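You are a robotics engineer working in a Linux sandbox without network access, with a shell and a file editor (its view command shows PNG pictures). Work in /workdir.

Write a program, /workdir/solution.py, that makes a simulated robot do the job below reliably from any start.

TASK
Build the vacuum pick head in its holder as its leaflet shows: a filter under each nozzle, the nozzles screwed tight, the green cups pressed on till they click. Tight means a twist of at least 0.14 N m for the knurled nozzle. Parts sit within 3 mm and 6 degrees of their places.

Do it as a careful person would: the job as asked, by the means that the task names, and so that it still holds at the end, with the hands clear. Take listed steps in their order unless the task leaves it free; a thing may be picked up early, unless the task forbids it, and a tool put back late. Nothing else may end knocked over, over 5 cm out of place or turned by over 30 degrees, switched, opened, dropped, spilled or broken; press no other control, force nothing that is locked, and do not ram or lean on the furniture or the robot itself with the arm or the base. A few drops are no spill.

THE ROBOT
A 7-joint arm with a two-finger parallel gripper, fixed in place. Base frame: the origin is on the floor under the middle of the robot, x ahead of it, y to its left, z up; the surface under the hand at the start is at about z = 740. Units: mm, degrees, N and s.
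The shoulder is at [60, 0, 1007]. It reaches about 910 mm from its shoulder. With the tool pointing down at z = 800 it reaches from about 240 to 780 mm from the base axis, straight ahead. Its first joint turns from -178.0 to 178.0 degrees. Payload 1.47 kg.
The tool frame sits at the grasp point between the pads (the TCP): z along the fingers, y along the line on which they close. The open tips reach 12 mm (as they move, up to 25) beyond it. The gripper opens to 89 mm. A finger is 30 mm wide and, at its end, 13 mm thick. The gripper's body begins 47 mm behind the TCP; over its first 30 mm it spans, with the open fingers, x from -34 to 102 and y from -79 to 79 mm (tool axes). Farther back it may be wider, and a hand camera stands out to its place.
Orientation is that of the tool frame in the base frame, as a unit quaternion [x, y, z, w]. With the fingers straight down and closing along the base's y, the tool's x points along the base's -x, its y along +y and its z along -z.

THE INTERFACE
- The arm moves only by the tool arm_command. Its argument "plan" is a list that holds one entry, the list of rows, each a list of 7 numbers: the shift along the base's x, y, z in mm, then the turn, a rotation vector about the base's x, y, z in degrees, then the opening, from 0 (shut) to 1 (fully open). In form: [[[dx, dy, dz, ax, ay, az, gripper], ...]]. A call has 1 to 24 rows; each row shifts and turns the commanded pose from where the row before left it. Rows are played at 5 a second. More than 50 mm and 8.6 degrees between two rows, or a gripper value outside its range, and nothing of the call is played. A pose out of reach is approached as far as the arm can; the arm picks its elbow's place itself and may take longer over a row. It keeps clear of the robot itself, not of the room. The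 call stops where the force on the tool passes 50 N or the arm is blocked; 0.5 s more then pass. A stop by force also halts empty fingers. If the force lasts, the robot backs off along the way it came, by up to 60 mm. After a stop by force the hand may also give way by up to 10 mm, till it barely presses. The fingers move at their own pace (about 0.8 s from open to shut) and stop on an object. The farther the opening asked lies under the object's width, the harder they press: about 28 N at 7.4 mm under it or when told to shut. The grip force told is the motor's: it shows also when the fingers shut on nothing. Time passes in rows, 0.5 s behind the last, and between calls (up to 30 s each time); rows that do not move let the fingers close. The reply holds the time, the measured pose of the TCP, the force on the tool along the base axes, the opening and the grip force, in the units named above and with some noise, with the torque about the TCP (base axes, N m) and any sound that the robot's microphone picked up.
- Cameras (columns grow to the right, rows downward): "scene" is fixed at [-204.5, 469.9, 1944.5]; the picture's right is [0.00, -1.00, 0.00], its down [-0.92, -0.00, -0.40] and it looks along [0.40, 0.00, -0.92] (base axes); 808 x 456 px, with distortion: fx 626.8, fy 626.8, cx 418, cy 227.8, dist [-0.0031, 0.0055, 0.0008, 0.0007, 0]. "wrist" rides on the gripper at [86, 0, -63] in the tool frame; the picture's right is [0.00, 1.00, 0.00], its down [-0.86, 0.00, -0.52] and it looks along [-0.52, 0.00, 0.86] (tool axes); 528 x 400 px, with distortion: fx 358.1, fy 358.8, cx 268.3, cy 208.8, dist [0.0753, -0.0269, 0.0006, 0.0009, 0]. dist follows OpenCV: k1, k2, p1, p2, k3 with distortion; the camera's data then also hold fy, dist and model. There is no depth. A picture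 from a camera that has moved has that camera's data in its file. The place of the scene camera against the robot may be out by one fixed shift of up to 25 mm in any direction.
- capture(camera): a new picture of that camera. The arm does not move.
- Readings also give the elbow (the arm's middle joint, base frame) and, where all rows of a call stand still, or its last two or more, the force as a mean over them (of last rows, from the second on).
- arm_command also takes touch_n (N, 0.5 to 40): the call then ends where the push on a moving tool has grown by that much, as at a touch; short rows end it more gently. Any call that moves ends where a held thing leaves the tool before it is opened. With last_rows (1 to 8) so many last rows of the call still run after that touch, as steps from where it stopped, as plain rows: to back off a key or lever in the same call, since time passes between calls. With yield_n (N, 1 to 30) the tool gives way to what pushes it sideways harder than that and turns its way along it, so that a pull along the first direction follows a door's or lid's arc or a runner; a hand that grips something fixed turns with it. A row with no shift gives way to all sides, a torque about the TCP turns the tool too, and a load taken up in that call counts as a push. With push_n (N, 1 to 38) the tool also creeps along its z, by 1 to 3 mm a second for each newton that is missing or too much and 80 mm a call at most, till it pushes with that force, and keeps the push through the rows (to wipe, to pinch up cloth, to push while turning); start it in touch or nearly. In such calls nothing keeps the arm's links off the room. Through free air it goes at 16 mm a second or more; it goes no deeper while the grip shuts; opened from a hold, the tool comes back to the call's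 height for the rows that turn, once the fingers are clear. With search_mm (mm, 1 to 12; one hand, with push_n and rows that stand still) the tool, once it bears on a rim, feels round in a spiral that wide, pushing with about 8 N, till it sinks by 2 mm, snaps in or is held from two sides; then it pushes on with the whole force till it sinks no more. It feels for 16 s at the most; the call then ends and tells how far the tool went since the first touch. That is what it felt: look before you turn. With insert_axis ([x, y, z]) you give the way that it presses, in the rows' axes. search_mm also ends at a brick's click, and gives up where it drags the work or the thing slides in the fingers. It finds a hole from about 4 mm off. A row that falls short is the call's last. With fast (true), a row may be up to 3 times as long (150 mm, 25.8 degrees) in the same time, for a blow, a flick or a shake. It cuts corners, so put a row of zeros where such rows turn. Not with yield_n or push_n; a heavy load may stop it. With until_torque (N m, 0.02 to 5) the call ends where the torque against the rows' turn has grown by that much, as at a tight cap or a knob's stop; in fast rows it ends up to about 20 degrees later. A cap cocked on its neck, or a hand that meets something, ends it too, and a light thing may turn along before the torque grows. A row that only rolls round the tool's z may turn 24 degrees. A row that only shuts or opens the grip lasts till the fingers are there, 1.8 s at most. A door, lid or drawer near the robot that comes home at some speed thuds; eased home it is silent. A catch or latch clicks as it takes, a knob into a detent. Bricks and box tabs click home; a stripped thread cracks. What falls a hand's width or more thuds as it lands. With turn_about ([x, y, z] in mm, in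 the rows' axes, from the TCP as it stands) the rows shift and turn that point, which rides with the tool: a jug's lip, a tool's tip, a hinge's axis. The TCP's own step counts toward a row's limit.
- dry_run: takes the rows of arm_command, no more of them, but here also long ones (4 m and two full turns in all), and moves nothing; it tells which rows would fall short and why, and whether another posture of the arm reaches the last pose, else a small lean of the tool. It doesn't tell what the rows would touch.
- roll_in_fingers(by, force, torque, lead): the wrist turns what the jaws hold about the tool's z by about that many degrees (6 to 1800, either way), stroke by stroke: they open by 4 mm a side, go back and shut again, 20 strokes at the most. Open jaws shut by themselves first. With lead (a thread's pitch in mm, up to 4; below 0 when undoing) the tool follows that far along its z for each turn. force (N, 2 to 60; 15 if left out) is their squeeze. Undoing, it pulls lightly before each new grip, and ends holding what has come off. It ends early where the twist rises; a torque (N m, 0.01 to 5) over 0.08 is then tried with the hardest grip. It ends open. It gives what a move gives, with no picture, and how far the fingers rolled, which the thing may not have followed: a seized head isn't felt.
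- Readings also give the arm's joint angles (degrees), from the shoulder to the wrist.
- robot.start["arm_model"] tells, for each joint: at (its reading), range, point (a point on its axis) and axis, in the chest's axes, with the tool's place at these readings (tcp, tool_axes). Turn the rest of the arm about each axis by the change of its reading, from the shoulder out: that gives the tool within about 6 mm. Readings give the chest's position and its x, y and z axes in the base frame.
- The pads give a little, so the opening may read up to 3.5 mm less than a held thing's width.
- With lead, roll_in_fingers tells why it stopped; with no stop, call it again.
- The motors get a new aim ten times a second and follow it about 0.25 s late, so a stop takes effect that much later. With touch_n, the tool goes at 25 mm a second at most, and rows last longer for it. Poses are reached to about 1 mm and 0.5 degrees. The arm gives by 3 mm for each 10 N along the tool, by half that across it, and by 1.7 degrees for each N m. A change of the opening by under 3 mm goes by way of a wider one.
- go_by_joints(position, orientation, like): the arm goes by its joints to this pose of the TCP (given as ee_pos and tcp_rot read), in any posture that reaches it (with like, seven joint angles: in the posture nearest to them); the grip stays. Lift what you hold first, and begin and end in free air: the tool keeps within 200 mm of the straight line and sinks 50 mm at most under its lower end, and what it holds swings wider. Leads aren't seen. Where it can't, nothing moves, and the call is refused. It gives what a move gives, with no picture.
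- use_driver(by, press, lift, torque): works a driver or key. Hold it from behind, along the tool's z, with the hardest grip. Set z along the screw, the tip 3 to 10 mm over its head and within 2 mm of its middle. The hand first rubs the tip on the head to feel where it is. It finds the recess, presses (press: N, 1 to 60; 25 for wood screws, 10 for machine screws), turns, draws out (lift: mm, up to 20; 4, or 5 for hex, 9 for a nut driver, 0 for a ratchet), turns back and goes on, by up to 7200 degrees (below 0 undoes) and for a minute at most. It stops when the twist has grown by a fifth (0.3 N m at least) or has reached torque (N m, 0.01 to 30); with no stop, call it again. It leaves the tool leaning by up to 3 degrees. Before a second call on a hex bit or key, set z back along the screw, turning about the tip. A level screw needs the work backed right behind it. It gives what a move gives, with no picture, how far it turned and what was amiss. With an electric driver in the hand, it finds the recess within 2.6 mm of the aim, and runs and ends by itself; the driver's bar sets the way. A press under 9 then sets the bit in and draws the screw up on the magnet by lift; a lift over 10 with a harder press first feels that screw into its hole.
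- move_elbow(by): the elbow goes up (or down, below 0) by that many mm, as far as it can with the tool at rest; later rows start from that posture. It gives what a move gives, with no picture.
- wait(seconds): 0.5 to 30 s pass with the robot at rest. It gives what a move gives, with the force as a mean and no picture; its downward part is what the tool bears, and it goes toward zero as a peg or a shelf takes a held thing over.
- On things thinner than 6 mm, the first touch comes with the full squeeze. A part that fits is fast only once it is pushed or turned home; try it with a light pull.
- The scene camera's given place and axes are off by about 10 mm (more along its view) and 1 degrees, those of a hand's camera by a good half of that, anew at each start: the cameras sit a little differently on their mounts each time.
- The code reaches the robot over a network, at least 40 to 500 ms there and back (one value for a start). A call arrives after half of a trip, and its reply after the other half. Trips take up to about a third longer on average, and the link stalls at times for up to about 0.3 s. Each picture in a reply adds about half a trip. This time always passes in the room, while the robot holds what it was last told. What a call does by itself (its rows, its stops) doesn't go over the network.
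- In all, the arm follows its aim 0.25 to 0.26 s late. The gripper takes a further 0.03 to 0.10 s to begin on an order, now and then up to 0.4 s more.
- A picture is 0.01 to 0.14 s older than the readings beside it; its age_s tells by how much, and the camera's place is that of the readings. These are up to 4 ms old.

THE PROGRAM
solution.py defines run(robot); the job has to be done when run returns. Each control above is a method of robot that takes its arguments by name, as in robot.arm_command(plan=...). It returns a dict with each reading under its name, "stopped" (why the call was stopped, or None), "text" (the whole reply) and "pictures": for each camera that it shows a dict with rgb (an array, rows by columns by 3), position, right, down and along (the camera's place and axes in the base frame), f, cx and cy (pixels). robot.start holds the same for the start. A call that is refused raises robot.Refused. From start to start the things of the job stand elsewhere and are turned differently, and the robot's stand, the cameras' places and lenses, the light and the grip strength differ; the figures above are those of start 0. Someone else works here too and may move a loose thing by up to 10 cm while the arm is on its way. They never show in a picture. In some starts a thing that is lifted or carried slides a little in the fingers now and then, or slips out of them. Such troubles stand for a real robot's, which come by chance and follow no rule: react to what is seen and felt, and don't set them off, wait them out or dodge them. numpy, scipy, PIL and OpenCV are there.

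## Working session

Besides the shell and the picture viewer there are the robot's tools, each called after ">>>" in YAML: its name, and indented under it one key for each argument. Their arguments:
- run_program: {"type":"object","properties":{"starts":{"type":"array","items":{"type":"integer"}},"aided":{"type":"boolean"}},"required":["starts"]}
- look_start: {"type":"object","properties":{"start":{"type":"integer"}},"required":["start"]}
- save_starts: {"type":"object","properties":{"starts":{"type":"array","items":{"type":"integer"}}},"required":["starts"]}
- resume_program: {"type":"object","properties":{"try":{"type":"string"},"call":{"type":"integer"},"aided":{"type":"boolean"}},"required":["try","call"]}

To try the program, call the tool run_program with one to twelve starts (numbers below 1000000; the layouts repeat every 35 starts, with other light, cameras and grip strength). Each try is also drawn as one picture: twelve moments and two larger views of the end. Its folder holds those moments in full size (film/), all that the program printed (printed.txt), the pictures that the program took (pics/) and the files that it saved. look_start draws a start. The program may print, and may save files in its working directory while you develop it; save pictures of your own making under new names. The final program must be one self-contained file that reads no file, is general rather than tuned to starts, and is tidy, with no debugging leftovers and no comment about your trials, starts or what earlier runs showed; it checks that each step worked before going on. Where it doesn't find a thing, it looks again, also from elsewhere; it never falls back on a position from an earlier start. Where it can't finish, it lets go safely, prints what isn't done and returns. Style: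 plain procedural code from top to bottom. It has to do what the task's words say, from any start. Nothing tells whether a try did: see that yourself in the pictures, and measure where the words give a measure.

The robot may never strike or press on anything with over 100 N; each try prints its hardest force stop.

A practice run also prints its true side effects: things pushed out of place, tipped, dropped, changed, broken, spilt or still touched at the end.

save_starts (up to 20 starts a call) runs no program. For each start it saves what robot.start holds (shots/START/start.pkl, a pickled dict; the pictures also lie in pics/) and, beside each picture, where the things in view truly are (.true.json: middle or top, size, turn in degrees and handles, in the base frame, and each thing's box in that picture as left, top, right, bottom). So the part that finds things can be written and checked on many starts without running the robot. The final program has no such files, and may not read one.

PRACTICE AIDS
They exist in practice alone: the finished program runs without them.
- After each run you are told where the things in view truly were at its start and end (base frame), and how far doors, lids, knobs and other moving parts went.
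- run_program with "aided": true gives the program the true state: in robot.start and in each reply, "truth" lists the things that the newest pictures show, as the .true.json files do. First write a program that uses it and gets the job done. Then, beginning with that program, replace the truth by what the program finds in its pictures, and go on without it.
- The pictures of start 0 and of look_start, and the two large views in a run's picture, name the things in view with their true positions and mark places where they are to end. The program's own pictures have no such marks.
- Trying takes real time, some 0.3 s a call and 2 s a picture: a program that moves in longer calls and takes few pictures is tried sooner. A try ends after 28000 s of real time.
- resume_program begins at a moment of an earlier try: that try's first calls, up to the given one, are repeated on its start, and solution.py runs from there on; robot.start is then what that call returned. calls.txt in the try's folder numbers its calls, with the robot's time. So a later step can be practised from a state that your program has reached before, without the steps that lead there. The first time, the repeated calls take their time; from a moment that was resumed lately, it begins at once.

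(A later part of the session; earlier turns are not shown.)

```bash
cd /workdir; cat src/b_find.py; cat src/c_plan.py
```

```text
def agreement(views, channel, grid):
    """The share of the views that show a colour at each point of a grid."""
    values, seen = top_view(views, channel, grid)
    return values.sum(0) / (seen.sum(0) + 0.3)


def views_of(views, spot, count=6):
    """The nearest views that show a spot."""
    showing = [view for view in views if lookup(view['clear'], project(view, spot[None]))[0] > 0.99]
    return sorted(showing, key=lambda view: np.linalg.norm(view['place'] - spot))[:count]


def middle(part):
    return placed(part, [0, 0, HEIGHT[part['kind']] / 2])


def bar_pattern(x, y):
    x, y = abs(x), abs(y)
    bar = (x < 80) & (y < 17)
    bosses = np.minimum(np.hypot(x, y), np.hypot(x - 56, y)) < 13
    return [(1, bar & ~bosses), (-0.6, (x < 80) & (y < 25) & ~bar), (-0.4, (x < 90) & (y < 17) & ~bar)]


def find_body(views, holder):
    grid = level_grid(holder, 480, 340, 48, 2.5)
    grey = agreement(views, 'is_grey', grid) ** 2
    for _ in range(3):
        _, p, R = best_match(grey, grid, bar_pattern, 95, range(0, 180, 4))
        body = fit(views_of(views, p, 8), dict(kind='body', p=p - 48 * UP, R=R), [10, 10, 5, 1, 1, 5], (7, 4, 2, 2))
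        if body['score'] > 0.65:
            return [body]
        grey[np.linalg.norm(grid - p, axis=2) < 45] = 0
    return []


def fit_round_part(views, kind, spot):
    """Tries a part standing, on its head and lying every way, and gives the pose that fits best."""
    floor = spot - 11 * UP
    poses = [(floor, np.eye(3))] + [(floor + HEIGHT[kind] * UP, turn([1, 0, 0], 180))] * (kind == 'cup')
    for yaw in range(0, 180 if kind == 'filter' else 360, 45):
        R = turn(UP, yaw) @ turn([0, 1, 0], 90)
        poses.append((floor + RADIUS[kind] * UP - 13 * R[:, 2], R))
    best = dict(score=-1)
    for p, R in poses:
        lying = abs(R[2, 2]) < 0.5
        if lying and best['score'] > 0.8 and abs(best['R'][2, 2]) > 0.5:
            break
        freedom = [5, 5, 5, 5, 5, 25] if lying else [5, 5, 5, 0.1, 0.1, 0.1]
        part = fit(views, dict(kind=kind, p=p, R=R), freedom, (6, 4, 3, 2))
        best = max(best, part, key=lambda candidate: candidate['score'])
    return best


def stands_alone(views, part):
    """Whether the part's colour ends at its outline, as that of a plug on its hose does not."""
    spills = []
    for view in views:
        _, pixels, normals, _ = outline(view, part)
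        spills.append((lookup(view['is_' + part['kind']], pixels + 4 * normals) > 0.5).sum() / (len(pixels) + 1))
    return part['kind'] == 'nozzle' or np.median(spills) < 0.03


def find_round_parts(views, holder, kind, count):
    grids = np.array([level_grid(holder, 480, 340, z, 2) for z in (10, 22)])
    ground = np.maximum(agreement(views, 'is_bench', grids[0]), agreement(views, 'is_holder', grids[0]))
    on_bench = cv2.blur(ground, (41, 41)) > 0.25
    votes = np.array([cv2.GaussianBlur(agreement(views, 'is_' + kind, grid), (0, 0), RADIUS[kind] / 4) * on_bench
                      for grid in grids])
    parts = []
    for _ in range(15):
        if len(parts) == count or votes.max() < 0.45:
            break
        spot = grids.reshape(-1, 3)[votes.argmax()]
        near = views_of(views, spot)
        part = fit_round_part(near, kind, spot) if len(near) > 1 else dict(score=0)
        new = part['score'] > (0.82 if kind == 'filter' else 0.62) and all(np.linalg.norm(middle(part) - middle(p)) > 10 for p in parts)
        if new and stands_alone(near, part):
            parts.append(part)
        votes[np.linalg.norm(grids[..., :2] - spot[:2], axis=3) < RADIUS[kind] + 8] = 0
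    return parts


def foot_pattern(x, y):
    along, behind = abs(x) < 210, (y > 0) & (y < 16)
    return [(1, along & (y < 0) & (y > -10)), (-1, along & behind), (0.2, ~along & (abs(x) < 225) & behind)]


def find_leaflet(views, holder):
    """The middle of the leaflet's foot line, with y pointing the way that it leans."""
    grid = level_grid(holder, 480, 340, 0, 2.5)[136:]
    green = np.minimum(agreement(views, 'is_bench', grid) * 3, 1)
    ahead = heading(holder['R'][:, 0]) - heading(grid[0, 1] - grid[0, 0])
    score, p, R = best_match(green, grid, foot_pattern, 230, ahead + np.arange(-20, 20.1, 1))
    return dict(kind='leaflet', p=p, R=R, score=score)


def find_clutter(views, holder, leaflet, parts):
    """The top points of the low fixtures, found as all that no view shows the bench through, and the bare bench."""
    grid = level_grid(holder, 480, 340, 0, 3)
    bare = (top_view(views, 'is_bench', grid)[0].max(0) > 0.7).astype(np.uint8)
    wide = cv2.morphologyEx(bare, cv2.MORPH_OPEN, np.ones((7, 7)))
    bench = cv2.fillConvexPoly(np.zeros_like(bare), cv2.convexHull(cv2.findNonZero(wide)), 1)
    for part in parts:
        bare[np.linalg.norm((grid - placed(part, [0, 0, 13]))[..., :2], axis=2) < RADIUS[part['kind']] + 9] = 1
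    on_holder = (abs((grid - holder['p']) @ holder['R'])[..., :2] < [114, 46]).all(2)
    on_leaflet = (abs((grid - leaflet['p']) @ leaflet['R'] - [0, 145, 0])[..., :2] < [216, 150]).all(2)
    points, tops = grid[(bare == 0) & (cv2.erode(bench, np.ones((5, 5))) > 0) & ~on_holder & ~on_leaflet], []
    for _ in range(24):
        points = points + 3 * UP
        open_air = np.max([lookup(v['is_bench'] * v['clear'], project(v, points)) for v in views], 0) > 0.7
        tops.append(points[open_air] - 1.5 * UP)
        points = points[~open_air]
    roomy = cv2.erode(bare * ~on_leaflet, cv2.getStructuringElement(cv2.MORPH_ELLIPSE, (25, 25)), borderValue=0)
    return np.concatenate(tops + [points]), grid[::3, ::3][roomy[::3, ::3] > 0]


# ---------------------------------------------------------------- planning

def tool_axes(yaw, along=-UP):
    """The axes of a tool that points along a direction while its camera looks toward yaw."""
    return swing(-UP, along) @ turn(UP, yaw) @ np.diag([-1.0, 1.0, -1.0])


def wrist_turn(p, R):
    """About the angle of the last joint in a pose of the tool."""
    yaw = heading(-swing(R[:, 2], -UP) @ R[:, 0])
    return (heading(p - SHOULDER) - yaw) % 360 - 180


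def stretch(p, R):
    """The distance from the shoulder to the wrist joint in a pose of the tool."""
    d = p - 247 * R[:, 2] - SHOULDER
    along = d @ R[:, 2]
    return np.hypot(along, np.sqrt(d @ d - along ** 2) - 76)


def between(start, end, step):
    """Poses from one pose to another, a row apart, turning the way that the last joint allows."""
    (p0, R0), (p1, R1) = start, end
    yaw0, yaw1 = (heading(p - SHOULDER) - 180 - wrist_turn(p, R) for p, R in (start, end))
    spin = abs(yaw1 - yaw0) + angle_between(R0[:, 2], R1[:, 2])
    count = int(max(np.linalg.norm(p1 - p0) / step, spin / 7.5)) + 1
    return [(p0 + s * (p1 - p0), tool_axes(yaw0 + s * (yaw1 - yaw0), R0[:, 2] + s * (R1[:, 2] - R0[:, 2])))
            for s in np.arange(1, count + 1) / count]


def box_surface(low, high, step=4.0):
    axes = [np.linspace(a, b, int((b - a) / step) + 2) for a, b in zip(low, high)]
    points = np.stack(np.meshgrid(*axes), -1).reshape(-1, 3)
    return points[(points[:, :2] == low[:2]).any(1) | (points == high).any(1)]


@functools.cache
def surface(kind):
    """Points on the surface of a thing, in its own frame."""
    if kind == 'holder':
        return np.vstack([box_surface(cloud.min(0), cloud.max(0)) for _, cloud in outline_pieces(kind)])
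    if kind == 'leaflet':
        face = [(x, 145 * s - 4, 265 * s) for x in np.linspace(-214, 214, 54) for s in np.linspace(0, 1, 40)]
        sides = [(x, y, z) for x in (-214, 214) for y in range(0, 190, 8) for z in range(0, 266, 8) if z < 1.83 * y]
        return np.array(face + sides)
    if kind == 'body':
        bosses = [ring(9.75, z, x) for x in BOSSES for z in (52, 55, 58)]
        return np.vstack([box_surface((-80, -17, 28), (80, 17, 48)), *bosses, *(ring(20, z) for z in range(0, 28, 4))])
    radii, heights = np.concatenate(PROFILES[kind]).T
    return np.vstack([ring(np.interp(z, heights, radii), z)[::2] for z in np.linspace(0, HEIGHT[kind], 14)])


def obstacles(w, but=None):
    things = [w['holder'], w['leaflet']] + [part for part in w['loose'] + w['built'] if part is not but]
    return np.vstack([w['clutter']] + [placed(thing, surface(thing['kind'])) for thing in things])


def clearance(w, points, p, R, boxes):
    """The least distance of boxes that ride on the tool from the bench and from some points."""
    low, high = boxes[:, 0], boxes[:, 1]
    height = p[2] + np.minimum(low * R[2], high * R[2]).sum(1).min() - w['holder']['p'][2]
    local = (points - p) @ R
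    local = local[((local > low.min(0) - 15) & (local < high.max(0) + 15)).all(1)]
    for a, b in zip(low, high):
        gap = np.maximum(a - local, local - b)
        gap = gap[gap.max(1) < 15]
        height = min(height, np.linalg.norm(np.maximum(gap, 0), axis=1).min(initial=15))
    return height


@functools.cache
def holds(kind):
    """The ways for a part to sit between the pads: a cost, and the part's pose in the tool frame."""
    contact, wanted, least = {'filter': (np.arange(1, 24), 8, 5), 'nozzle': (np.arange(2, 23), 12, 8),
                              'cup': (np.array([12, 18, 25.5]), 13, 6), 'body': (np.arange(29, 48), 16, 10)}[kind]
    shifts = range(-28, 29, 7) if kind == 'body' else range(-16, 17, 2)
    found = []
    for tilt in (0, -10, 10, -20, 20) if kind == 'body' else range(-170, 171, 10):
        R = turn([0, 1, 0], 180 - tilt)
        for x, z in itertools.product(shifts, range(9, 36, 2)):
            p = np.array([x, 0, z]) - R[:, 2] * contact.mean()
            line = p + np.outer(contact, R[:, 2])
            on_pad = ((abs(line[:, 0]) < 14) | (kind == 'body')) & (line[:, 2] < 23.5)
            if on_pad.any() and np.ptp(contact[on_pad]) >= least:
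                cost = 0.5 * abs(wanted - np.ptp(contact[on_pad])) + 0.3 * abs(line[on_pad, 0].mean())
                found.append((cost + 0.2 * min(abs(tilt), 50), dict(kind=kind, p=p, R=R)))
    return sorted(found, key=lambda entry: entry[0])


def alike(part):
    """All the poses that a part's symmetry makes the same as its own, as arrays of places and axes."""
    spins = np.array([turn(UP, a) for a in range(0, 360, 180 if part['kind'] == 'body' else 10)])
    ends = [(part['p'], part['R'])]
    if part['kind'] == 'filter':
        ends.append((placed(part, HEIGHT['filter'] * UP), part['R'] @ turn([1, 0, 0], 180)))
    return np.repeat([p for p, _ in ends], len(spins), 0), np.concatenate([R @ spins for _, R in ends])


def best_tool_pose(w, points, poses, hold, limit):
    """The cheapest pose of the tool, under a limit, that has a part with this hold in one of its poses."""
    boxes = hand_boxes(2 * RADIUS[hold['kind']] + GAP)
    boxes[:, 0, 2] -= HOVER
    axes = poses[1] @ hold['R'].T
    places = poses[0] - axes @ hold['p']
    leans = np.degrees(np.arccos(np.clip(-axes[:, 2, 2], -1, 1)))
    options = []
    for p, R in zip(places[leans < 61], axes[leans < 61]):
        reach = max(stretch(p, R), stretch(p - HOVER * R[:, 2], R), stretch(p + 50 * UP, R))
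        if reach < 644 and abs(wrist_turn(p, R)) < 155:
            options.append((abs(wrist_turn(p, R)) / 100 + max(reach - 625, 0) / 3, p, R))
    best = (limit, None)
    for cost, p, R in sorted(options, key=lambda option: option[0]):
        if cost < best[0]:
            room = clearance(w, points, p, R, boxes)
            cost += 40 / max(room, 0.1) - 40 / 15
            if room > 1.5 and cost < best[0]:
                best = (cost, (p, R))
    return best


def plan_move(w, part, goal, but=None):
    """A hold with which the part can be both picked up and put down at the goal, with both tool poses."""
    points = obstacles(w, but or part)
    near = [points[(np.linalg.norm((points - end['p'])[:, :2], axis=1) < 160) | (points[:, 2] > end['p'][2] + 80)]
            for end in (part, goal)]
    starts, ends = alike(part), alike(goal)
    best = None
    for cost, hold in holds(part['kind']):
        limit = (best['cost'] - 1 if best else 70) - cost
        if limit < 0:
            break
        pick_cost, pick = best_tool_pose(w, near[0], starts, hold, limit)
        if pick:
            put_cost, put = best_tool_pose(w, near[1], ends, hold, limit - pick_cost)
            if put:
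                best = dict(cost=cost + pick_cost + put_cost, hold=hold, pick=pick, put=put, goal=goal)
    return best
```

```bash
cd /workdir; cat src/dev_survey.py; cat tmp/logs.py tmp/p1.py tmp/p2.py tmp/p3.py tmp/p6.py tmp/m.py; grep -n "^def " runs/013_start10/solution.py
```

```text
VIEWS = [(0,110,-50,400,0),(170,60,-80,400,0),(0,0,-90,340,0),(-190,0,-100,400,0),(-180,0,-170,400,15),(0,0,-180,340,25),(180,0,-190,400,15),(190,0,-260,400,0),(0,0,-270,340,0),(-170,60,-280,400,0),(0,110,-310,400,0)]
def run(robot):
    np.set_printoptions(suppress=True, precision=0, linewidth=200)
    w = dict(robot=robot, reply=robot.start, grip=1.0)
    c, yaw = rough_holder(as_view(robot.start['pictures']['scene']))
    H = turn(UP, yaw)
    P = [view_pose(c + H @ [u, v, 0], yaw + 90 + rel, d, lean) for u, v, rel, d, lean in VIEWS]
    P.sort(key=lambda x: tool_yaw(*x))
    if tool_yaw(*pose(w)) > tool_yaw(*P[5]): P = P[::-1]
    def elbow():
        r = w['reply']
        j = r['joint angles']
        if abs(j[2]) > 35:
            p, R = pose(w); b = heading(p - SHOULDER)
            try:
                w['reply'] = q = robot.go_by_joints(position=r['ee_pos'], orientation=r['tcp_rot'], like=[b, j[1], 0, j[3], 0, j[5], b - 180 - tool_yaw(p, R)])
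            except robot.Refused as e:
                print('refused', e); return
            print(np.array(r['joint angles']), '->', np.array(q['joint angles']), np.array(q['ee_pos']) - r['ee_pos'], round(q['time'] - r['time'], 1), q['stopped'])
            return q
    q = elbow()
    for p, R in P:
        play(w, rows_to(w, p, R) + still(w, 2))
        robot.capture(camera='wrist')
        elbow()
import glob,json,re,cv2,numpy as np,pickle
def pic(f):
    d=json.load(open(f[:-4]+'.json')); d['rgb']=cv2.imread(f)[:,:,::-1].copy(); return d
RUNS={}
for r in sorted(glob.glob('/workdir/runs/01[0-3]_start*')): RUNS[int(r.split('start')[1])]=r
def wrist(run): return [pic(f) for f in sorted(glob.glob(run+'/pics/*wrist.png'))]
def scene(run): return pic(run+'/pics/000_scene.png')
def truth(s):
    th={}
    for cam in('scene','wrist'):
        for t in json.load(open(f'/workdir/shots/{s%35}/pics/000_{cam}.true.json'))['things']: th[tuple(t['centre'])]=t
    return list(th.values())
import sys,time; sys.path.insert(0,'/workdir/tmp')
from logs import *
exec(open('/workdir/src/a_base.py').read())
np.set_printoptions(suppress=True,precision=2,linewidth=200)
def load(s):
    r=RUNS[s]; sv=as_view(scene(r)); add_colours(sv,np.array([113,139,124.]))
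    V=[as_view(p) for p in wrist(r)]; b=bench_colour(V)
    for v in V: add_colours(v,b); mask_fingers(v)
    return sv,V
if __name__=='__main__':
  out={}
  for s in sorted(RUNS):
    sv,V=load(s); t=time.time()
    h0=match_holder([sv],on_level(sv,sv['centre'],BENCH),450)
    h1=match_holder(V,h0['p'],200)
    m=np.zeros(6)
    h=fit(V,h1,[20,20,20,.01,.01,5],(14,8,4,2,2),mount=m)
    m2=m.copy(); h2=fit(V,dict(h,p=h['p']*[1,1,0]+UP*740),[20,20,.01,.01,.01,5],(2,2),mount=m2)
    out[s]=(h2,m2)
    print(s,'%.2f %.2f %.2f %.2f'%(h0['score'],h1['score'],h['score'],h2['score']),(h0['p']-h['p'])[:2].round(),(h1['p']-h['p'])[:2].round(),h['p'],'%.2f'%heading(h['R'][:,0]),m,h['bias'],'med %.2f'%np.nanmedian(abs(h['miss'])),'%.1fs'%(time.time()-t))
  pickle.dump(out,open('/workdir/tmp/cal.pkl','wb'))
from p1 import *
exec(open('/workdir/src/b_find.py').read())
CAL=pickle.load(open('/workdir/tmp/cal.pkl','rb'))
def loadcal(s):
    sv,V=load(s); h,m=CAL[s]
    for v in V: correct(v,m); mask_fingers(v)
    return V,h
if __name__=='__main__':
  for s in map(int,sys.argv[1:]):
    V,h=loadcal(s); t=time.time(); T=truth(s)
    parts=find_body(V,h); out='%d '%s
    for kind in PROFILES: parts+=find_round_parts(V,h,kind,3)
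    t1=time.time()-t; worst=0
    for p in parts:
        C=np.array([x['centre'] for x in T if p['kind'] in x['name']])
        e=middle(p)-C; e=np.linalg.norm(e,axis=1).min(); worst=max(worst,e)
        out+=p['kind'][0]+'%d'%(p['score']*100)+('' if e<3 else ' X')+('' if p['R'][2,2]>.99 else '(az%.1f)'%p['R'][2,2])+' '
    t=time.time(); L=find_leaflet(V,h); cl,spots=find_clutter(V,h,L,parts)
    print(out,'' if len(parts)==10 else 'MISSING','worst %.1f'%worst,'%.1fs %.1fs'%(t1,time.time()-t),'leaf %.2f'%L['score'],L['p'][:2].round(),round(heading(L['R'][:,0])),placed(L,[0,72,0])[:2].round(),flush=True)
    pickle.dump((h,parts,L,cl,spots),open(f'/workdir/tmp/w{s}.pkl','wb'))
from p2 import *
L=pickle.load(open('/workdir/runs/005_start10/log.pkl','rb'))
print([t for t,*_ in L])
V=[as_view(r['pictures'][c],l['grip_width']) for t,c,r,l in L if c=='wrist']
b=bench_colour(V); h,m=CAL[10]
for v in V: add_colours(v,b); correct(v,m); mask_fingers(v)
def draw(v,things,sc=1,box=None,chan=None):
    im=v['rgb'][:,:,::-1].copy() if chan is None else cv2.cvtColor(np.clip(v[chan]*(255 if chan[:2]=='is' else 2),0,255).astype(np.uint8),cv2.COLOR_GRAY2BGR)
    o=np.zeros(2)
    if box is not None:
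        c=project(v,box[0]); r=box[1]; o=np.round(c)-r
        im=cv2.getRectSubPix(im,(2*r+1,2*r+1),tuple(map(float,np.round(c))))
    im=cv2.resize(im,None,fx=sc,fy=sc,interpolation=cv2.INTER_CUBIC)
    for t in things:
        _,px,n,off,_=find_edges(v,t,2)
        for q,e in zip(px,off): cv2.circle(im,tuple(np.round((q-o+.5)*sc-.5).astype(int)),1,(0,0,255) if not abs(e)<.8 else (255,255,255),-1)
    return im
if __name__=='__main__':
    ims=[]
    for kind,c,R in(('cup',[455,125,740],np.eye(3)),('cup',[670,150,766],turn([1,0,0],180)),('nozzle',[337,219,740],np.eye(3)),('filter',[395,247,740],np.eye(3))):
        c=np.array(c,float); near=sorted([v for v in V if lookup(v['clear'],project(v,c[None]))[0]>.99],key=lambda v:np.linalg.norm(v['place']-c))[:4]
        p=fit(near,dict(kind=kind,p=c,R=R),[5,5,5,.1,.1,.1]); print(p['p'],p['score'],p['bias'])
        ims.append(np.hstack([draw(v,[p],4,(middle(p),50)) for v in near]))
    cv2.imwrite('/workdir/tmp/a.png',np.vstack(ims))
from p2 import *
exec(open('/workdir/src/c_plan.py').read())
SEAT={'filter':48+3,'nozzle':52.3,'cup':87.5}
def world(s):
    h,parts,L,cl,spots=pickle.load(open(f'/workdir/tmp/w{s}.pkl','rb'))
    return dict(holder=h,leaflet=L,clutter=cl,spots=spots,loose=parts,built=[])
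def desc(w,m):
    if not m: return 'NONE'
    hold=m['hold']; tilt=round(np.degrees(np.arctan2(hold['R'][0,2],-hold['R'][2,2])))
    return 'c%.0f t%d x%.0f z%.0f'%(m['cost'],tilt,hold['p'][0],hold['p'][2]-25)
if __name__=='__main__':
  for s in map(int,sys.argv[1:]):
    w=world(s); h=w['holder']; out='%d'%s; t=time.time()
    for kind in('body','filter','nozzle','cup'):
        for k,part in enumerate([p for p in w['loose'] if p['kind']==kind]):
            goal=dict(kind=kind,R=h['R'],p=placed(h,[BOSSES[k],0,10+(0 if kind=='body' else SEAT[kind])]))
            m=plan_move(w,part,goal); out+=' |'+kind[0]+' '+desc(w,m)
            w['loose']=[p for p in w['loose'] if p is not part]; w['built'].append(goal)
    print(out,'%.1fs'%(time.time()-t),flush=True)
import sys,cv2,numpy as np
# m.py out cols scale files...
out,cols,sc=sys.argv[1],int(sys.argv[2]),float(sys.argv[3])
ims=[]
for f in sys.argv[4:]:
    crop=None
    if ':' in f:
        f,c=f.split(':'); crop=list(map(int,c.split(',')))
    im=cv2.imread(f)
    if crop: im=im[crop[1]:crop[3],crop[0]:crop[2]]
    im=cv2.resize(im,None,fx=sc,fy=sc,interpolation=cv2.INTER_CUBIC if sc>1 else cv2.INTER_AREA)
    cv2.putText(im,f.split('/')[-1][:-4],(3,14),0,0.45,(0,0,255),1)
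    ims.append(im)
h=max(i.shape[0] for i in ims);w=max(i.shape[1] for i in ims)
ims=[np.pad(i,((0,h-i.shape[0]),(0,w-i.shape[1]),(0,0))) for i in ims]
while len(ims)%cols: ims.append(ims[0]*0)
cv2.imwrite(out,np.vstack([np.hstack(ims[k:k+cols]) for k in range(0,len(ims),cols)]))
14:def unit(v):
18:def turn(axis, degrees):
22:def angle_between(a, b):
26:def swing(a, b):
32:def heading(v):
36:def tool_axes(yaw, along=-UP):
41:def tool_yaw(p, R):
48:def leaning(p, degrees):
54:def stretch(p, R):
61:def pose(w):
65:def rows_to(w, p, R, step=45.0):
79:def play(w, rows, **options):
88:def still(w, count):
92:def as_view(picture):
100:def project(view, points):
111:def on_level(view, pixel, z):
116:def rough_holder(view):
137:def view_pose(target, yaw, distance, lean=0):
148:def run(robot):
```

```bash
cd /workdir; sed -n 30,147p runs/013_start10/solution.py; cat lib0.py | head -80; ls runs | head -80; cat runs/013_start10/calls.txt | head -5; ls runs/006_start10 runs/008_start10 2>/dev/null
```

```text
def heading(v):
    return np.degrees(np.arctan2(v[1], v[0]))


def tool_axes(yaw, along=-UP):
    """Tool pointing along a direction; the hand camera looks toward yaw."""
    return swing(-UP, along) @ turn(UP, yaw) @ np.diag([-1.0, 1.0, -1.0])


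def tool_yaw(p, R):
    """The yaw of a tool pose, counted within the range of the last joint."""
    yaw = heading(-swing(R[:, 2], -UP) @ R[:, 0])
    bearing = heading(p - SHOULDER)
    return bearing - (bearing - yaw) % 360


def leaning(p, degrees):
    """The direction of a tool at p that leans so that it points away from the robot."""
    out = unit((p - SHOULDER) * [1, 1, 0])
    return out * np.sin(np.radians(degrees)) - UP * np.cos(np.radians(degrees))


def stretch(p, R):
    """The distance from the shoulder to the wrist joint."""
    d = p - 247 * R[:, 2] - SHOULDER
    along = d @ R[:, 2]
    return np.hypot(along, np.sqrt(d @ d - along ** 2) - 76)


def pose(w):
    return np.array(w['reply']['ee_pos'], float), Rotation.from_quat(w['reply']['tcp_rot']).as_matrix()


def rows_to(w, p, R, step=45.0):
    """Rows from the present pose to the given one, turning the way that the last joint allows."""
    p0, R0 = pose(w)
    yaw0, yaw1 = tool_yaw(p0, R0), tool_yaw(p, R)
    spin = abs(yaw1 - yaw0) + angle_between(R0[:, 2], R[:, 2])
    n = int(max(np.linalg.norm(p - p0) / step, spin / 8)) + 1
    rows, before = [], R0
    for s in np.arange(1, n + 1) / n:
        now = tool_axes(yaw0 + s * (yaw1 - yaw0), R0[:, 2] + s * (R[:, 2] - R0[:, 2]))
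        rows.append([*(p - p0) / n, *Rotation.from_matrix(now @ before.T).as_rotvec(degrees=True), w['grip']])
        before = now
    return rows


def play(w, rows, **options):
    rows = np.array(rows, float).tolist()
    for k in range(0, len(rows), 24):
        w['reply'] = w['robot'].arm_command(plan=[rows[k:k + 24]], **options)
        if w['reply']['stopped']:
            return False
    return True


def still(w, count):
    return [[0, 0, 0, 0, 0, 0, w['grip']]] * count


def as_view(picture):
    u, _, vt = np.linalg.svd(np.array([picture['right'], picture['down'], picture['along']], float))
    return dict(rgb=picture['rgb'], axes=u @ vt, place=np.array(picture['position'], float),
                f=np.array([picture['f'], picture.get('fy', picture['f'])]),
                centre=np.array([picture['cx'], picture['cy']]),
                dist=np.array(picture.get('dist', np.zeros(5)), float))


def project(view, points):
    q = (points - view['place']) @ view['axes'].T
    depth = np.maximum(q[..., 2], 1.0)
    x, y = np.clip(q[..., 0] / depth, -1.2, 1.2), np.clip(q[..., 1] / depth, -1.2, 1.2)
    k1, k2, p1, p2, k3 = view['dist']
    r = x * x + y * y
    s = 1 + r * (k1 + r * (k2 + r * k3))
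    return np.stack([x * s + 2 * p1 * x * y + p2 * (r + 2 * x * x),
                     y * s + p1 * (r + 2 * y * y) + 2 * p2 * x * y], -1) * view['f'] + view['centre']


def on_level(view, pixel, z):
    d = np.append((np.array(pixel) - view['centre']) / view['f'], 1) @ view['axes']
    return view['place'] + d * (z - view['place'][2]) / d[2]


def rough_holder(view):
    v = view
    c = on_level(v, v['centre'], 750)
    im = v['rgb'].astype(np.float32); s = im.sum(2) + 30
    blue = np.clip(((im[..., 2] - im[..., 0]) / s - 0.05) / 0.08, 0, 1) * np.clip(((im[..., 2] - im[..., 1]) / s - 0.01) / 0.04, 0, 1)
    a, b = np.meshgrid(np.arange(-450, 450, 3), np.arange(-450, 450, 3))
    q = project(v, np.stack([c[0] + a, c[1] + b, a * 0 + 750], -1)).astype(np.float32)
    O = cv2.remap(blue, q[..., 0], q[..., 1], cv2.INTER_LINEAR)
    best = (-9,)
    a, b = np.meshgrid(np.arange(-141, 142, 3), np.arange(-141, 142, 3))
    for yaw in range(0, 180, 3):
        cs, sn = np.cos(np.radians(yaw)), np.sin(np.radians(yaw)); u = abs(a * cs + b * sn); w = abs(-a * sn + b * cs)
        plate = (u < 110) & (w < 42); white = ((u < 30) & (w < 30) & (np.hypot(u, w) > 21)) | ((abs(u - 66) < 9) & (w < 26)); ring = (u < 125) & (w < 57) & ~plate
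        T = (plate & ~white) / (plate & ~white).sum() - ring / ring.sum() - 0.5 * white / white.sum()
        R = cv2.filter2D(O, -1, T.astype(np.float32)); k = np.unravel_index(R.argmax(), R.shape)
        if R.max() > best[0]: best = (R.max(), c[0] - 450 + 3 * k[1], c[1] - 450 + 3 * k[0], yaw)
    sc, x, y, yaw = best
    if -np.sin(np.radians(yaw)) * (x - 60) + np.cos(np.radians(yaw)) * y < 0: yaw -= 180
    return np.array([x, y, BENCH]), yaw


def view_pose(target, yaw, distance, lean=0):
    """A tool pose in reach from which the hand camera looks at the target."""
    for lean in range(lean, 60, 5):
        R = tool_axes(yaw, leaning(target, lean))
        p = target - R @ (CAMERA + CAMERA_ALONG * distance)
        p[2] = max(p[2], BENCH + 240)
        if stretch(p, R) < 635:
            break
    return p, R

VIEWS = [(0,110,-50,400,0),(170,60,-80,400,0),(0,0,-90,340,0),(-190,0,-100,400,0),(-180,0,-170,400,15),(0,0,-180,340,25),(180,0,-190,400,15),(190,0,-260,400,0),(0,0,-270,340,0),(-170,60,-280,400,0),(0,110,-310,400,0)]
import numpy as np, cv2, pickle
from scipy.spatial.transform import Rotation as Rot
S={}
def down(yaw):
    return Rot.from_euler('z',yaw,degrees=True)*Rot.from_quat([0,1,0,0])
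def begin(robot):
    S['r']=robot; S['p']=np.array(robot.start['ee_pos'],float); S['R']=Rot.from_quat(robot.start['tcp_rot']); S['g']=1.0 if robot.start['grip_width']>85 else S.get('g0',0.0); S['last']=robot.start
def note(r):
    S['last']=r; return r
def brief(r,tag=''):
    R=Rot.from_quat(r['tcp_rot'])
    print(tag,'t',r['time'],'p',r['ee_pos'],'z',R.apply([0,0,1]).round(3),'x',R.apply([-1,0,0]).round(3),'F',r['wrist_force'],'T',r['wrist_torque'],'w',r['grip_width'],r['grip_force'],'stop',r['stopped'],'pics',list(r.get('pictures',{})))
def move(p=None,R=None,g=None,step=45,astep=8,**kw):
    p=S['p'] if p is None else np.array(p,float); R=S['R'] if R is None else R; g=S['g'] if g is None else g
    d=p-S['p']; a=(R*S['R'].inv()).as_rotvec(degrees=True)
    n=max(1,int(np.ceil(max(np.linalg.norm(d)/step,np.linalg.norm(a)/astep))))
    rows=[[*(d/n),*(a/n),g]]*n
    rows=[[float(x) for x in r] for r in rows]
    for k in range(0,n,24):
        r=note(S['r'].arm_command(plan=[rows[k:k+24]],**kw))
        if r['stopped']: break
    S['g']=g
    if r['stopped']:
        S['p']=np.array(r['ee_pos']); S['R']=Rot.from_quat(r['tcp_rot'])
    else: S['p']=p; S['R']=R
    return r
CAM=np.array([86,0,-63.]); ALONG=np.array([-0.517,0,0.856])
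def lookat(pt,yaw,dist,pitch=0):
    R=down(yaw)*Rot.from_euler('y',pitch,degrees=True)
    p=np.array(pt)-R.apply(CAM+ALONG*dist)
    return p,R
def goyaw(p,yaw,pitch=0,g=None):
    # moves with continuous yaw
    y0=S.get('yaw',0); n=max(1,int(np.ceil(abs(yaw-y0)/120))); p0=S['p'].copy()
    for k in range(1,n+1):
        r=move(p0+(np.array(p)-p0)*k/n, down(y0+(yaw-y0)*k/n)*Rot.from_euler('y',pitch,degrees=True),g)
    S['yaw']=yaw
    return r
LOG=[]
def cap(cam='wrist',tag=''):
    r=S['r'].capture(camera=cam)
    LOG.append((tag,cam,r,S['last']))
    return r
def savelog(name='log.pkl'):
    pickle.dump(LOG,open(name,'wb'))
def txt(r,tag=''): print('   ',tag,' | '.join(l for l in r['text'].split('\n') if not l.startswith(('chest','elbow','joint','tcp_rot'))).replace('wrist_','').replace('the force on the tool changed by as much as was asked; the commanded pose now lies on the row\'s line, as far along as the tool got','TOUCH'))
def sync():
    r=S['last']; S['p']=np.array(r['ee_pos'],float); S['R']=Rot.from_quat(r['tcp_rot'])
def servo(p,yaw,pitch=0,n=4):
    R=down(yaw)*Rot.from_euler('y',pitch,degrees=True)
    for i in range(n):
        sync()
        e=np.linalg.norm(S['p']-p); a=np.degrees((R*S['R'].inv()).magnitude())
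        print('     servo',(S['p']-p).round(1),round(a,2))
        if e<0.3 and a<0.2: break
        move(p,R)
    sync()
002_start1
004_start10
005_start10
006_start10
007_start10
008_start10
009_start10
010_start0
010_start1
010_start2
010_start3
010_start4
010_start5
011_start11
011_start12
011_start13
011_start14
011_start15
011_start16
011_start17
011_start18
011_start6
011_start7
011_start8
011_start9
012_start19
012_start47
013_start10
013_start12
013_start20
013_start21
013_start22
013_start23
013_start24
013_start26
013_start27
013_start31
013_start32
013_start33
1 2.1 s arm_command
2 2.5 s capture
3 4.7 s arm_command
4 5.3 s capture
5 7.5 s arm_command
runs/006_start10:
calls.txt
film
film.png
log.pkl
pics
printed.txt
solution.py

runs/008_start10:
calls.txt
film
film.png
log.pkl
pics
printed.txt
solution.py
```

View /workdir/start0/pics/000_scene.png

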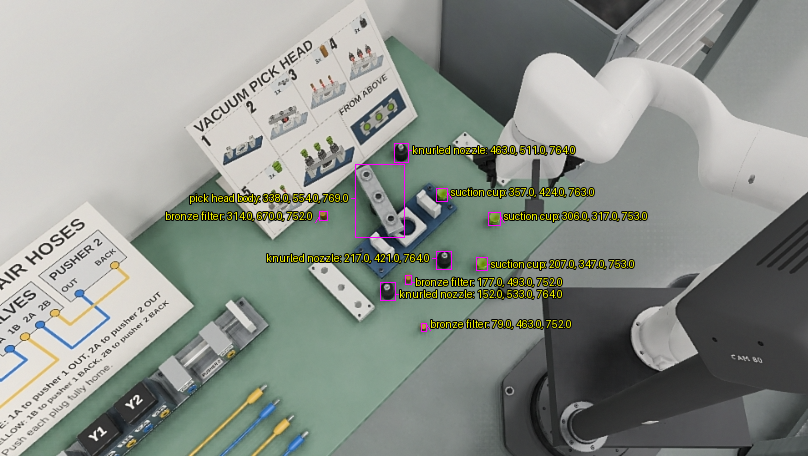

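```bash
cd /workdir; for r in 006 007 008 009; do echo "== $r"; sed -n '/^def run/,$p' runs/${r}_start10/solution.py | cut -c1-220; done; cut -c1-260 runs/007_start10/printed.txt | head -50
```

```text
== 006
def run(robot):
    begin(robot)
    r=goyaw([420,180,800],-135,g=0.0); print('want',S['p']); brief(r)
    for i in range(4): brief(robot.wait(seconds=0.5))
    for k in range(3):
        r=move(S['p']+[0,0,-3]); print('want',S['p']); brief(r); brief(robot.wait(seconds=0.5))
    for g in (0,0.24,0.35,0.5,1.0):
        r=move([420,180,772 if g<1 else 760],g=g); r=move()
        r=move(S['p']+[0,0,-15],step=1,touch_n=3); txt(r)
        r=robot.wait(seconds=1); txt(r)
        r=move(S['p']+[0,0,10]); print('want',S['p']); brief(r)
    H=np.array([533.43,250.8,0]); ex=np.array([np.cos(np.radians(-44.96)),np.sin(np.radians(-44.96)),0]); ey=np.array([-ex[1],ex[0],0])
    move(S['p']+[0,0,80],g=0)
    for q,z in ((H+ey*25,765),(H+ex*66.4+ey*22,787.5),(H+ex*95,750)):
        move(q+[0,0,840]); move(q+[0,0,z+30])
        r=move(S['p']+[0,0,-12],step=1,touch_n=3); txt(r)
        r=robot.wait(seconds=1); txt(r)
        move(q+[0,0,840])
    # body
    B=np.array([544,21,0.])
    goyaw(B+[0,0,860],126-180,g=0.62)
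    cap()
    move(B+[0,0,795]); r=move(); txt(r)
    r=move(g=0.0); txt(r); cap()
    r=move(B+[0,0,860]); txt(r); txt(robot.wait(seconds=1)); cap()
    goyaw(H+[0,0,860],-44.96); cap()
    r=move(H+[0,0,828]); txt(r)
    r=move(H+[0,0,800],step=2,touch_n=6); txt(r)
    txt(robot.wait(seconds=1))
    r=move(g=0.62); txt(r)
    r=move(H+[0,0,900]); cap()
    savelog()
== 007
def run(robot):
    S['g0']=0.62
    begin(robot); S['yaw']=-45
    H=np.array([533.43,250.8,0]); ex=np.array([np.cos(np.radians(-44.96)),np.sin(np.radians(-44.96)),0]); ey=np.array([-ex[1],ex[0],0])
    Z=np.array([0,0,1.])
    F=np.array([395,247,0.])
    goyaw(F+Z*900,-135,g=0.3); move(F+Z*820); cap(tag='pre'); servo(F+Z*779,-135)
    txt(move(g=0)); cap(tag='held')
    move(F+Z*870); goyaw(H+Z*870,-135); servo(H+Z*851,-135); cap(tag='over')
    txt(move(H+Z*828,step=1,touch_n=3),'ins'); txt(note(robot.wait(seconds=0.5))); cap()
    txt(move(g=0.25)); move(H+Z*890); cap()
    N=np.array([337,219,0.])
    goyaw(N+Z*890,-135,g=0.5); move(N+Z*830); cap(tag='pre'); servo(N+Z*772,-135)
    txt(move(g=0)); cap(tag='held')
    move(N+Z*880); txt(note(robot.wait(seconds=1))); goyaw(H+Z*880,-135); servo(H+Z*860,-135); cap(tag='over')
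    txt(move(H+Z*828,step=1.5,touch_n=3),'ins'); txt(note(robot.wait(seconds=0.5))); cap()
    for k in range(3):
        r=note(robot.roll_in_fingers(by=180,force=15,torque=0.2,lead=1.5)); txt(r); print(r['joint angles']); cap()
    savelog()
== 008
def run(robot):
    S['g0']=0.5
    begin(robot); S['yaw']=-315
    H=np.array([533.43,250.8,0]); ex=np.array([np.cos(np.radians(-44.96)),np.sin(np.radians(-44.96)),0]); ey=np.array([-ex[1],ex[0],0])
    Z=np.array([0,0,1.])
    for k in range(4):
        r=note(robot.roll_in_fingers(by=720,force=15,torque=0.2,lead=1.5)); txt(r); print(r['joint angles'],[k for k in r]); cap()
        if r['stopped'] or r['fingers rolled']<700: break
    sync()
    move(H+Z*930,g=0.45); cap()
    S['yaw']=-200; goyaw(H+Z*930,-200); goyaw(H+Z*930,-135); cap()
    tot=np.zeros(3); p0=S['p'].copy()
    def t(d,n=1,z=0):
        nonlocal tot
        tot=tot+d
        r=note(robot.arm_command(plan=[[[*(np.array(d)/n).tolist(),0,0,0,0.45]]*n+[[0,0,0,0,0,0,0.45]]*z]))
        r2=note(robot.wait(seconds=0.5))
        print(d,n,z,'err',(r['ee_pos']-p0-tot).round(1),(r2['ee_pos']-p0-tot).round(1),(Rot.from_quat(r2['tcp_rot'])*down(-135).inv()).as_rotvec(degrees=True).round(2))
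    t([0,0,0]);t([0,0,0]);t([0,0,0])
    for i in range(3): t([0.5,0,0])
    for i in range(3): t([-0.5,0,0])
    for i in range(3): t([0.1,0,0])
    for i in range(3): t([0,1,0],4)
    for i in range(3): t([0,-1,0],1,3)
    for i in range(4): t([0,0,-5],3)
    for i in range(2): t([0,0,10],1)
    for i in range(4): t([0,0,-5],3)
    t([0,0,20],1); sync()
    C=np.array([458,122,0.])
    goyaw(C+Z*900,-135,g=0.4); move(C+Z*820); cap(tag='pre'); servo(C+Z*776,-135,n=2)
    txt(move(g=0)); cap(tag='held')
    move(C+Z*910); goyaw(H+Z*910,-135); servo(H+Z*890,-135,n=2); cap(tag='over')
    txt(move(H+Z*868,step=1,touch_n=3),'ins'); txt(note(robot.wait(seconds=0.5))); cap()
    for k in range(10):
        txt(move(S['p']-Z*1.2)); txt(note(robot.wait(seconds=0.5)))
        if S['last']['wrist_force'][2]>30: break
    cap()
    txt(move(g=0.4)); move(H+Z*930); cap()
    savelog()
== 009
def run(robot):
    for plan in ([[300,0,-200,0,0,0,1]], [[100,0,-200,0,0,-100,1],[0,0,0,0,0,-150,1],[0,0,0,0,0,-150,1],[0,0,50,0,0,0,1]],[[200,0,-200,0,0,0,1],[200,200,0,0,0,0,1],[0,0,0,0,0,170,1]],[[0,0,-100,0,0,-260,1]]):
        r=robot.dry_run(plan=[plan]); print(r)
     servo [ 0.8  0.2 41.5] 0.13
     servo [ 0.7  0.4 -0.6] 0.18
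     servo [-0.4 -1.5 -0.6] 0.45
     servo [0.3 0.  0.4] 0.36
     time: 122.3 | ee_pos: [394.5, 247.4, 779.6] | force: [-0.2, 0.5, 0.1] | mean force: [-0.37, -0.07, 0.0] | torque: [0.01, 0.04, 0.0] | grip_width: 12.3 | grip_force: 27.5
     servo [-1.   1.  17.9] 0.21
     servo [ 0.5 -1.  -0.7] 0.13
     servo [0.5 0.3 0.6] 0.47
     servo [0.4 0.4 0.5] 0.36
    ins time: 136.5 | ee_pos: [533.4, 250.7, 837.4] | force: [0.0, 0.8, 0.2] | torque: [0.0, 0.0, -0.03] | grip_width: 12.3 | grip_force: 28.0 | stopped in row 17: TOUCH
     time: 137.9 | ee_pos: [533.4, 250.7, 837.4] | force: [-0.7, -0.2, 0.0] | mean force: [-0.13, -0.11, 0.11] | torque: [0.0, 0.02, -0.04] | grip_width: 12.3 | grip_force: 28.2
     time: 139.7 | ee_pos: [532.3, 250.5, 837.4] | force: [0.2, 0.0, -1.0] | mean force: [-0.08, 0.17, -0.43] | torque: [0.0, 0.01, -0.01] | grip_width: 21.4 | grip_force: 0.0
     servo [-0.4  0.8 57.4] 0.18
     servo [-0.3 -0.6  0.2] 0.13
     servo [-0.1 -0.2  0.2] 0.44
     servo [ 0.1 -0.2  0.3] 0.12
     time: 151.7 | ee_pos: [337.0, 218.8, 772.2] | force: [0.0, 0.5, 0.1] | mean force: [0.08, -0.07, 0.27] | torque: [-0.01, 0.02, -0.01] | grip_width: 29.8 | grip_force: 28.2
     time: 155.9 | ee_pos: [336.9, 219.9, 880.0] | force: [0.0, -0.1, 0.2] | mean force: [0.08, -0.05, -0.18] | torque: [0.03, 0.01, 0.0] | grip_width: 29.8 | grip_force: 28.0
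     servo [-0.4  2.5 19.3] 0.23
     servo [ 0.6 -0.4 -0.7] 0.03
     servo [-0.6 -0.7  0.4] 0.03
     servo [ 0.6 -0.5  0.7] 0.03
    ins time: 168.9 | ee_pos: [533.5, 250.9, 834.5] | force: [0.3, 1.4, 0.3] | torque: [-0.05, -0.02, 0.01] | grip_width: 29.8 | grip_force: 27.9 | stopped in row 20: TOUCH
     time: 170.3 | ee_pos: [533.6, 250.9, 834.4] | force: [0.5, 1.2, -0.1] | mean force: [0.31, 0.44, -0.01] | torque: [0.01, -0.01, 0.01] | grip_width: 29.8 | grip_force: 27.6
     time: 179.2 | ee_pos: [532.1, 250.6, 833.8] | force: [-0.2, 0.0, 0.4] | mean force: [0.35, 0.05, -0.21] | torque: [-0.04, 0.03, 0.01] | grip_width: 44.8 | grip_force: 0.1 | fingers rolled: 180.0 | strokes: 2
[39.7, 22.0, -12.7, 112.0, 6.9, 46.6, 158.4]
     time: 196.7 | ee_pos: [533.3, 250.8, 833.4] | force: [0.1, -0.2, -0.8] | mean force: [0.06, 0.31, 0.04] | torque: [0.04, -0.01, -0.02] | grip_width: 44.8 | grip_force: 0.0 | fingers rolled: 180.0 | strokes: 2
[40.0, 22.2, -13.2, 111.9, 7.3, 46.3, 158.2]
     time: 214.1 | ee_pos: [533.3, 251.0, 833.2] | force: [-0.5, 0.5, -0.3] | mean force: [-0.1, -0.01, 0.3] | torque: [-0.04, 0.0, -0.01] | grip_width: 44.8 | grip_force: 0.0 | fingers rolled: 180.0 | strokes: 2
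[40.4, 22.2, -13.5, 112.0, 7.2, 46.1, 158.2]
```

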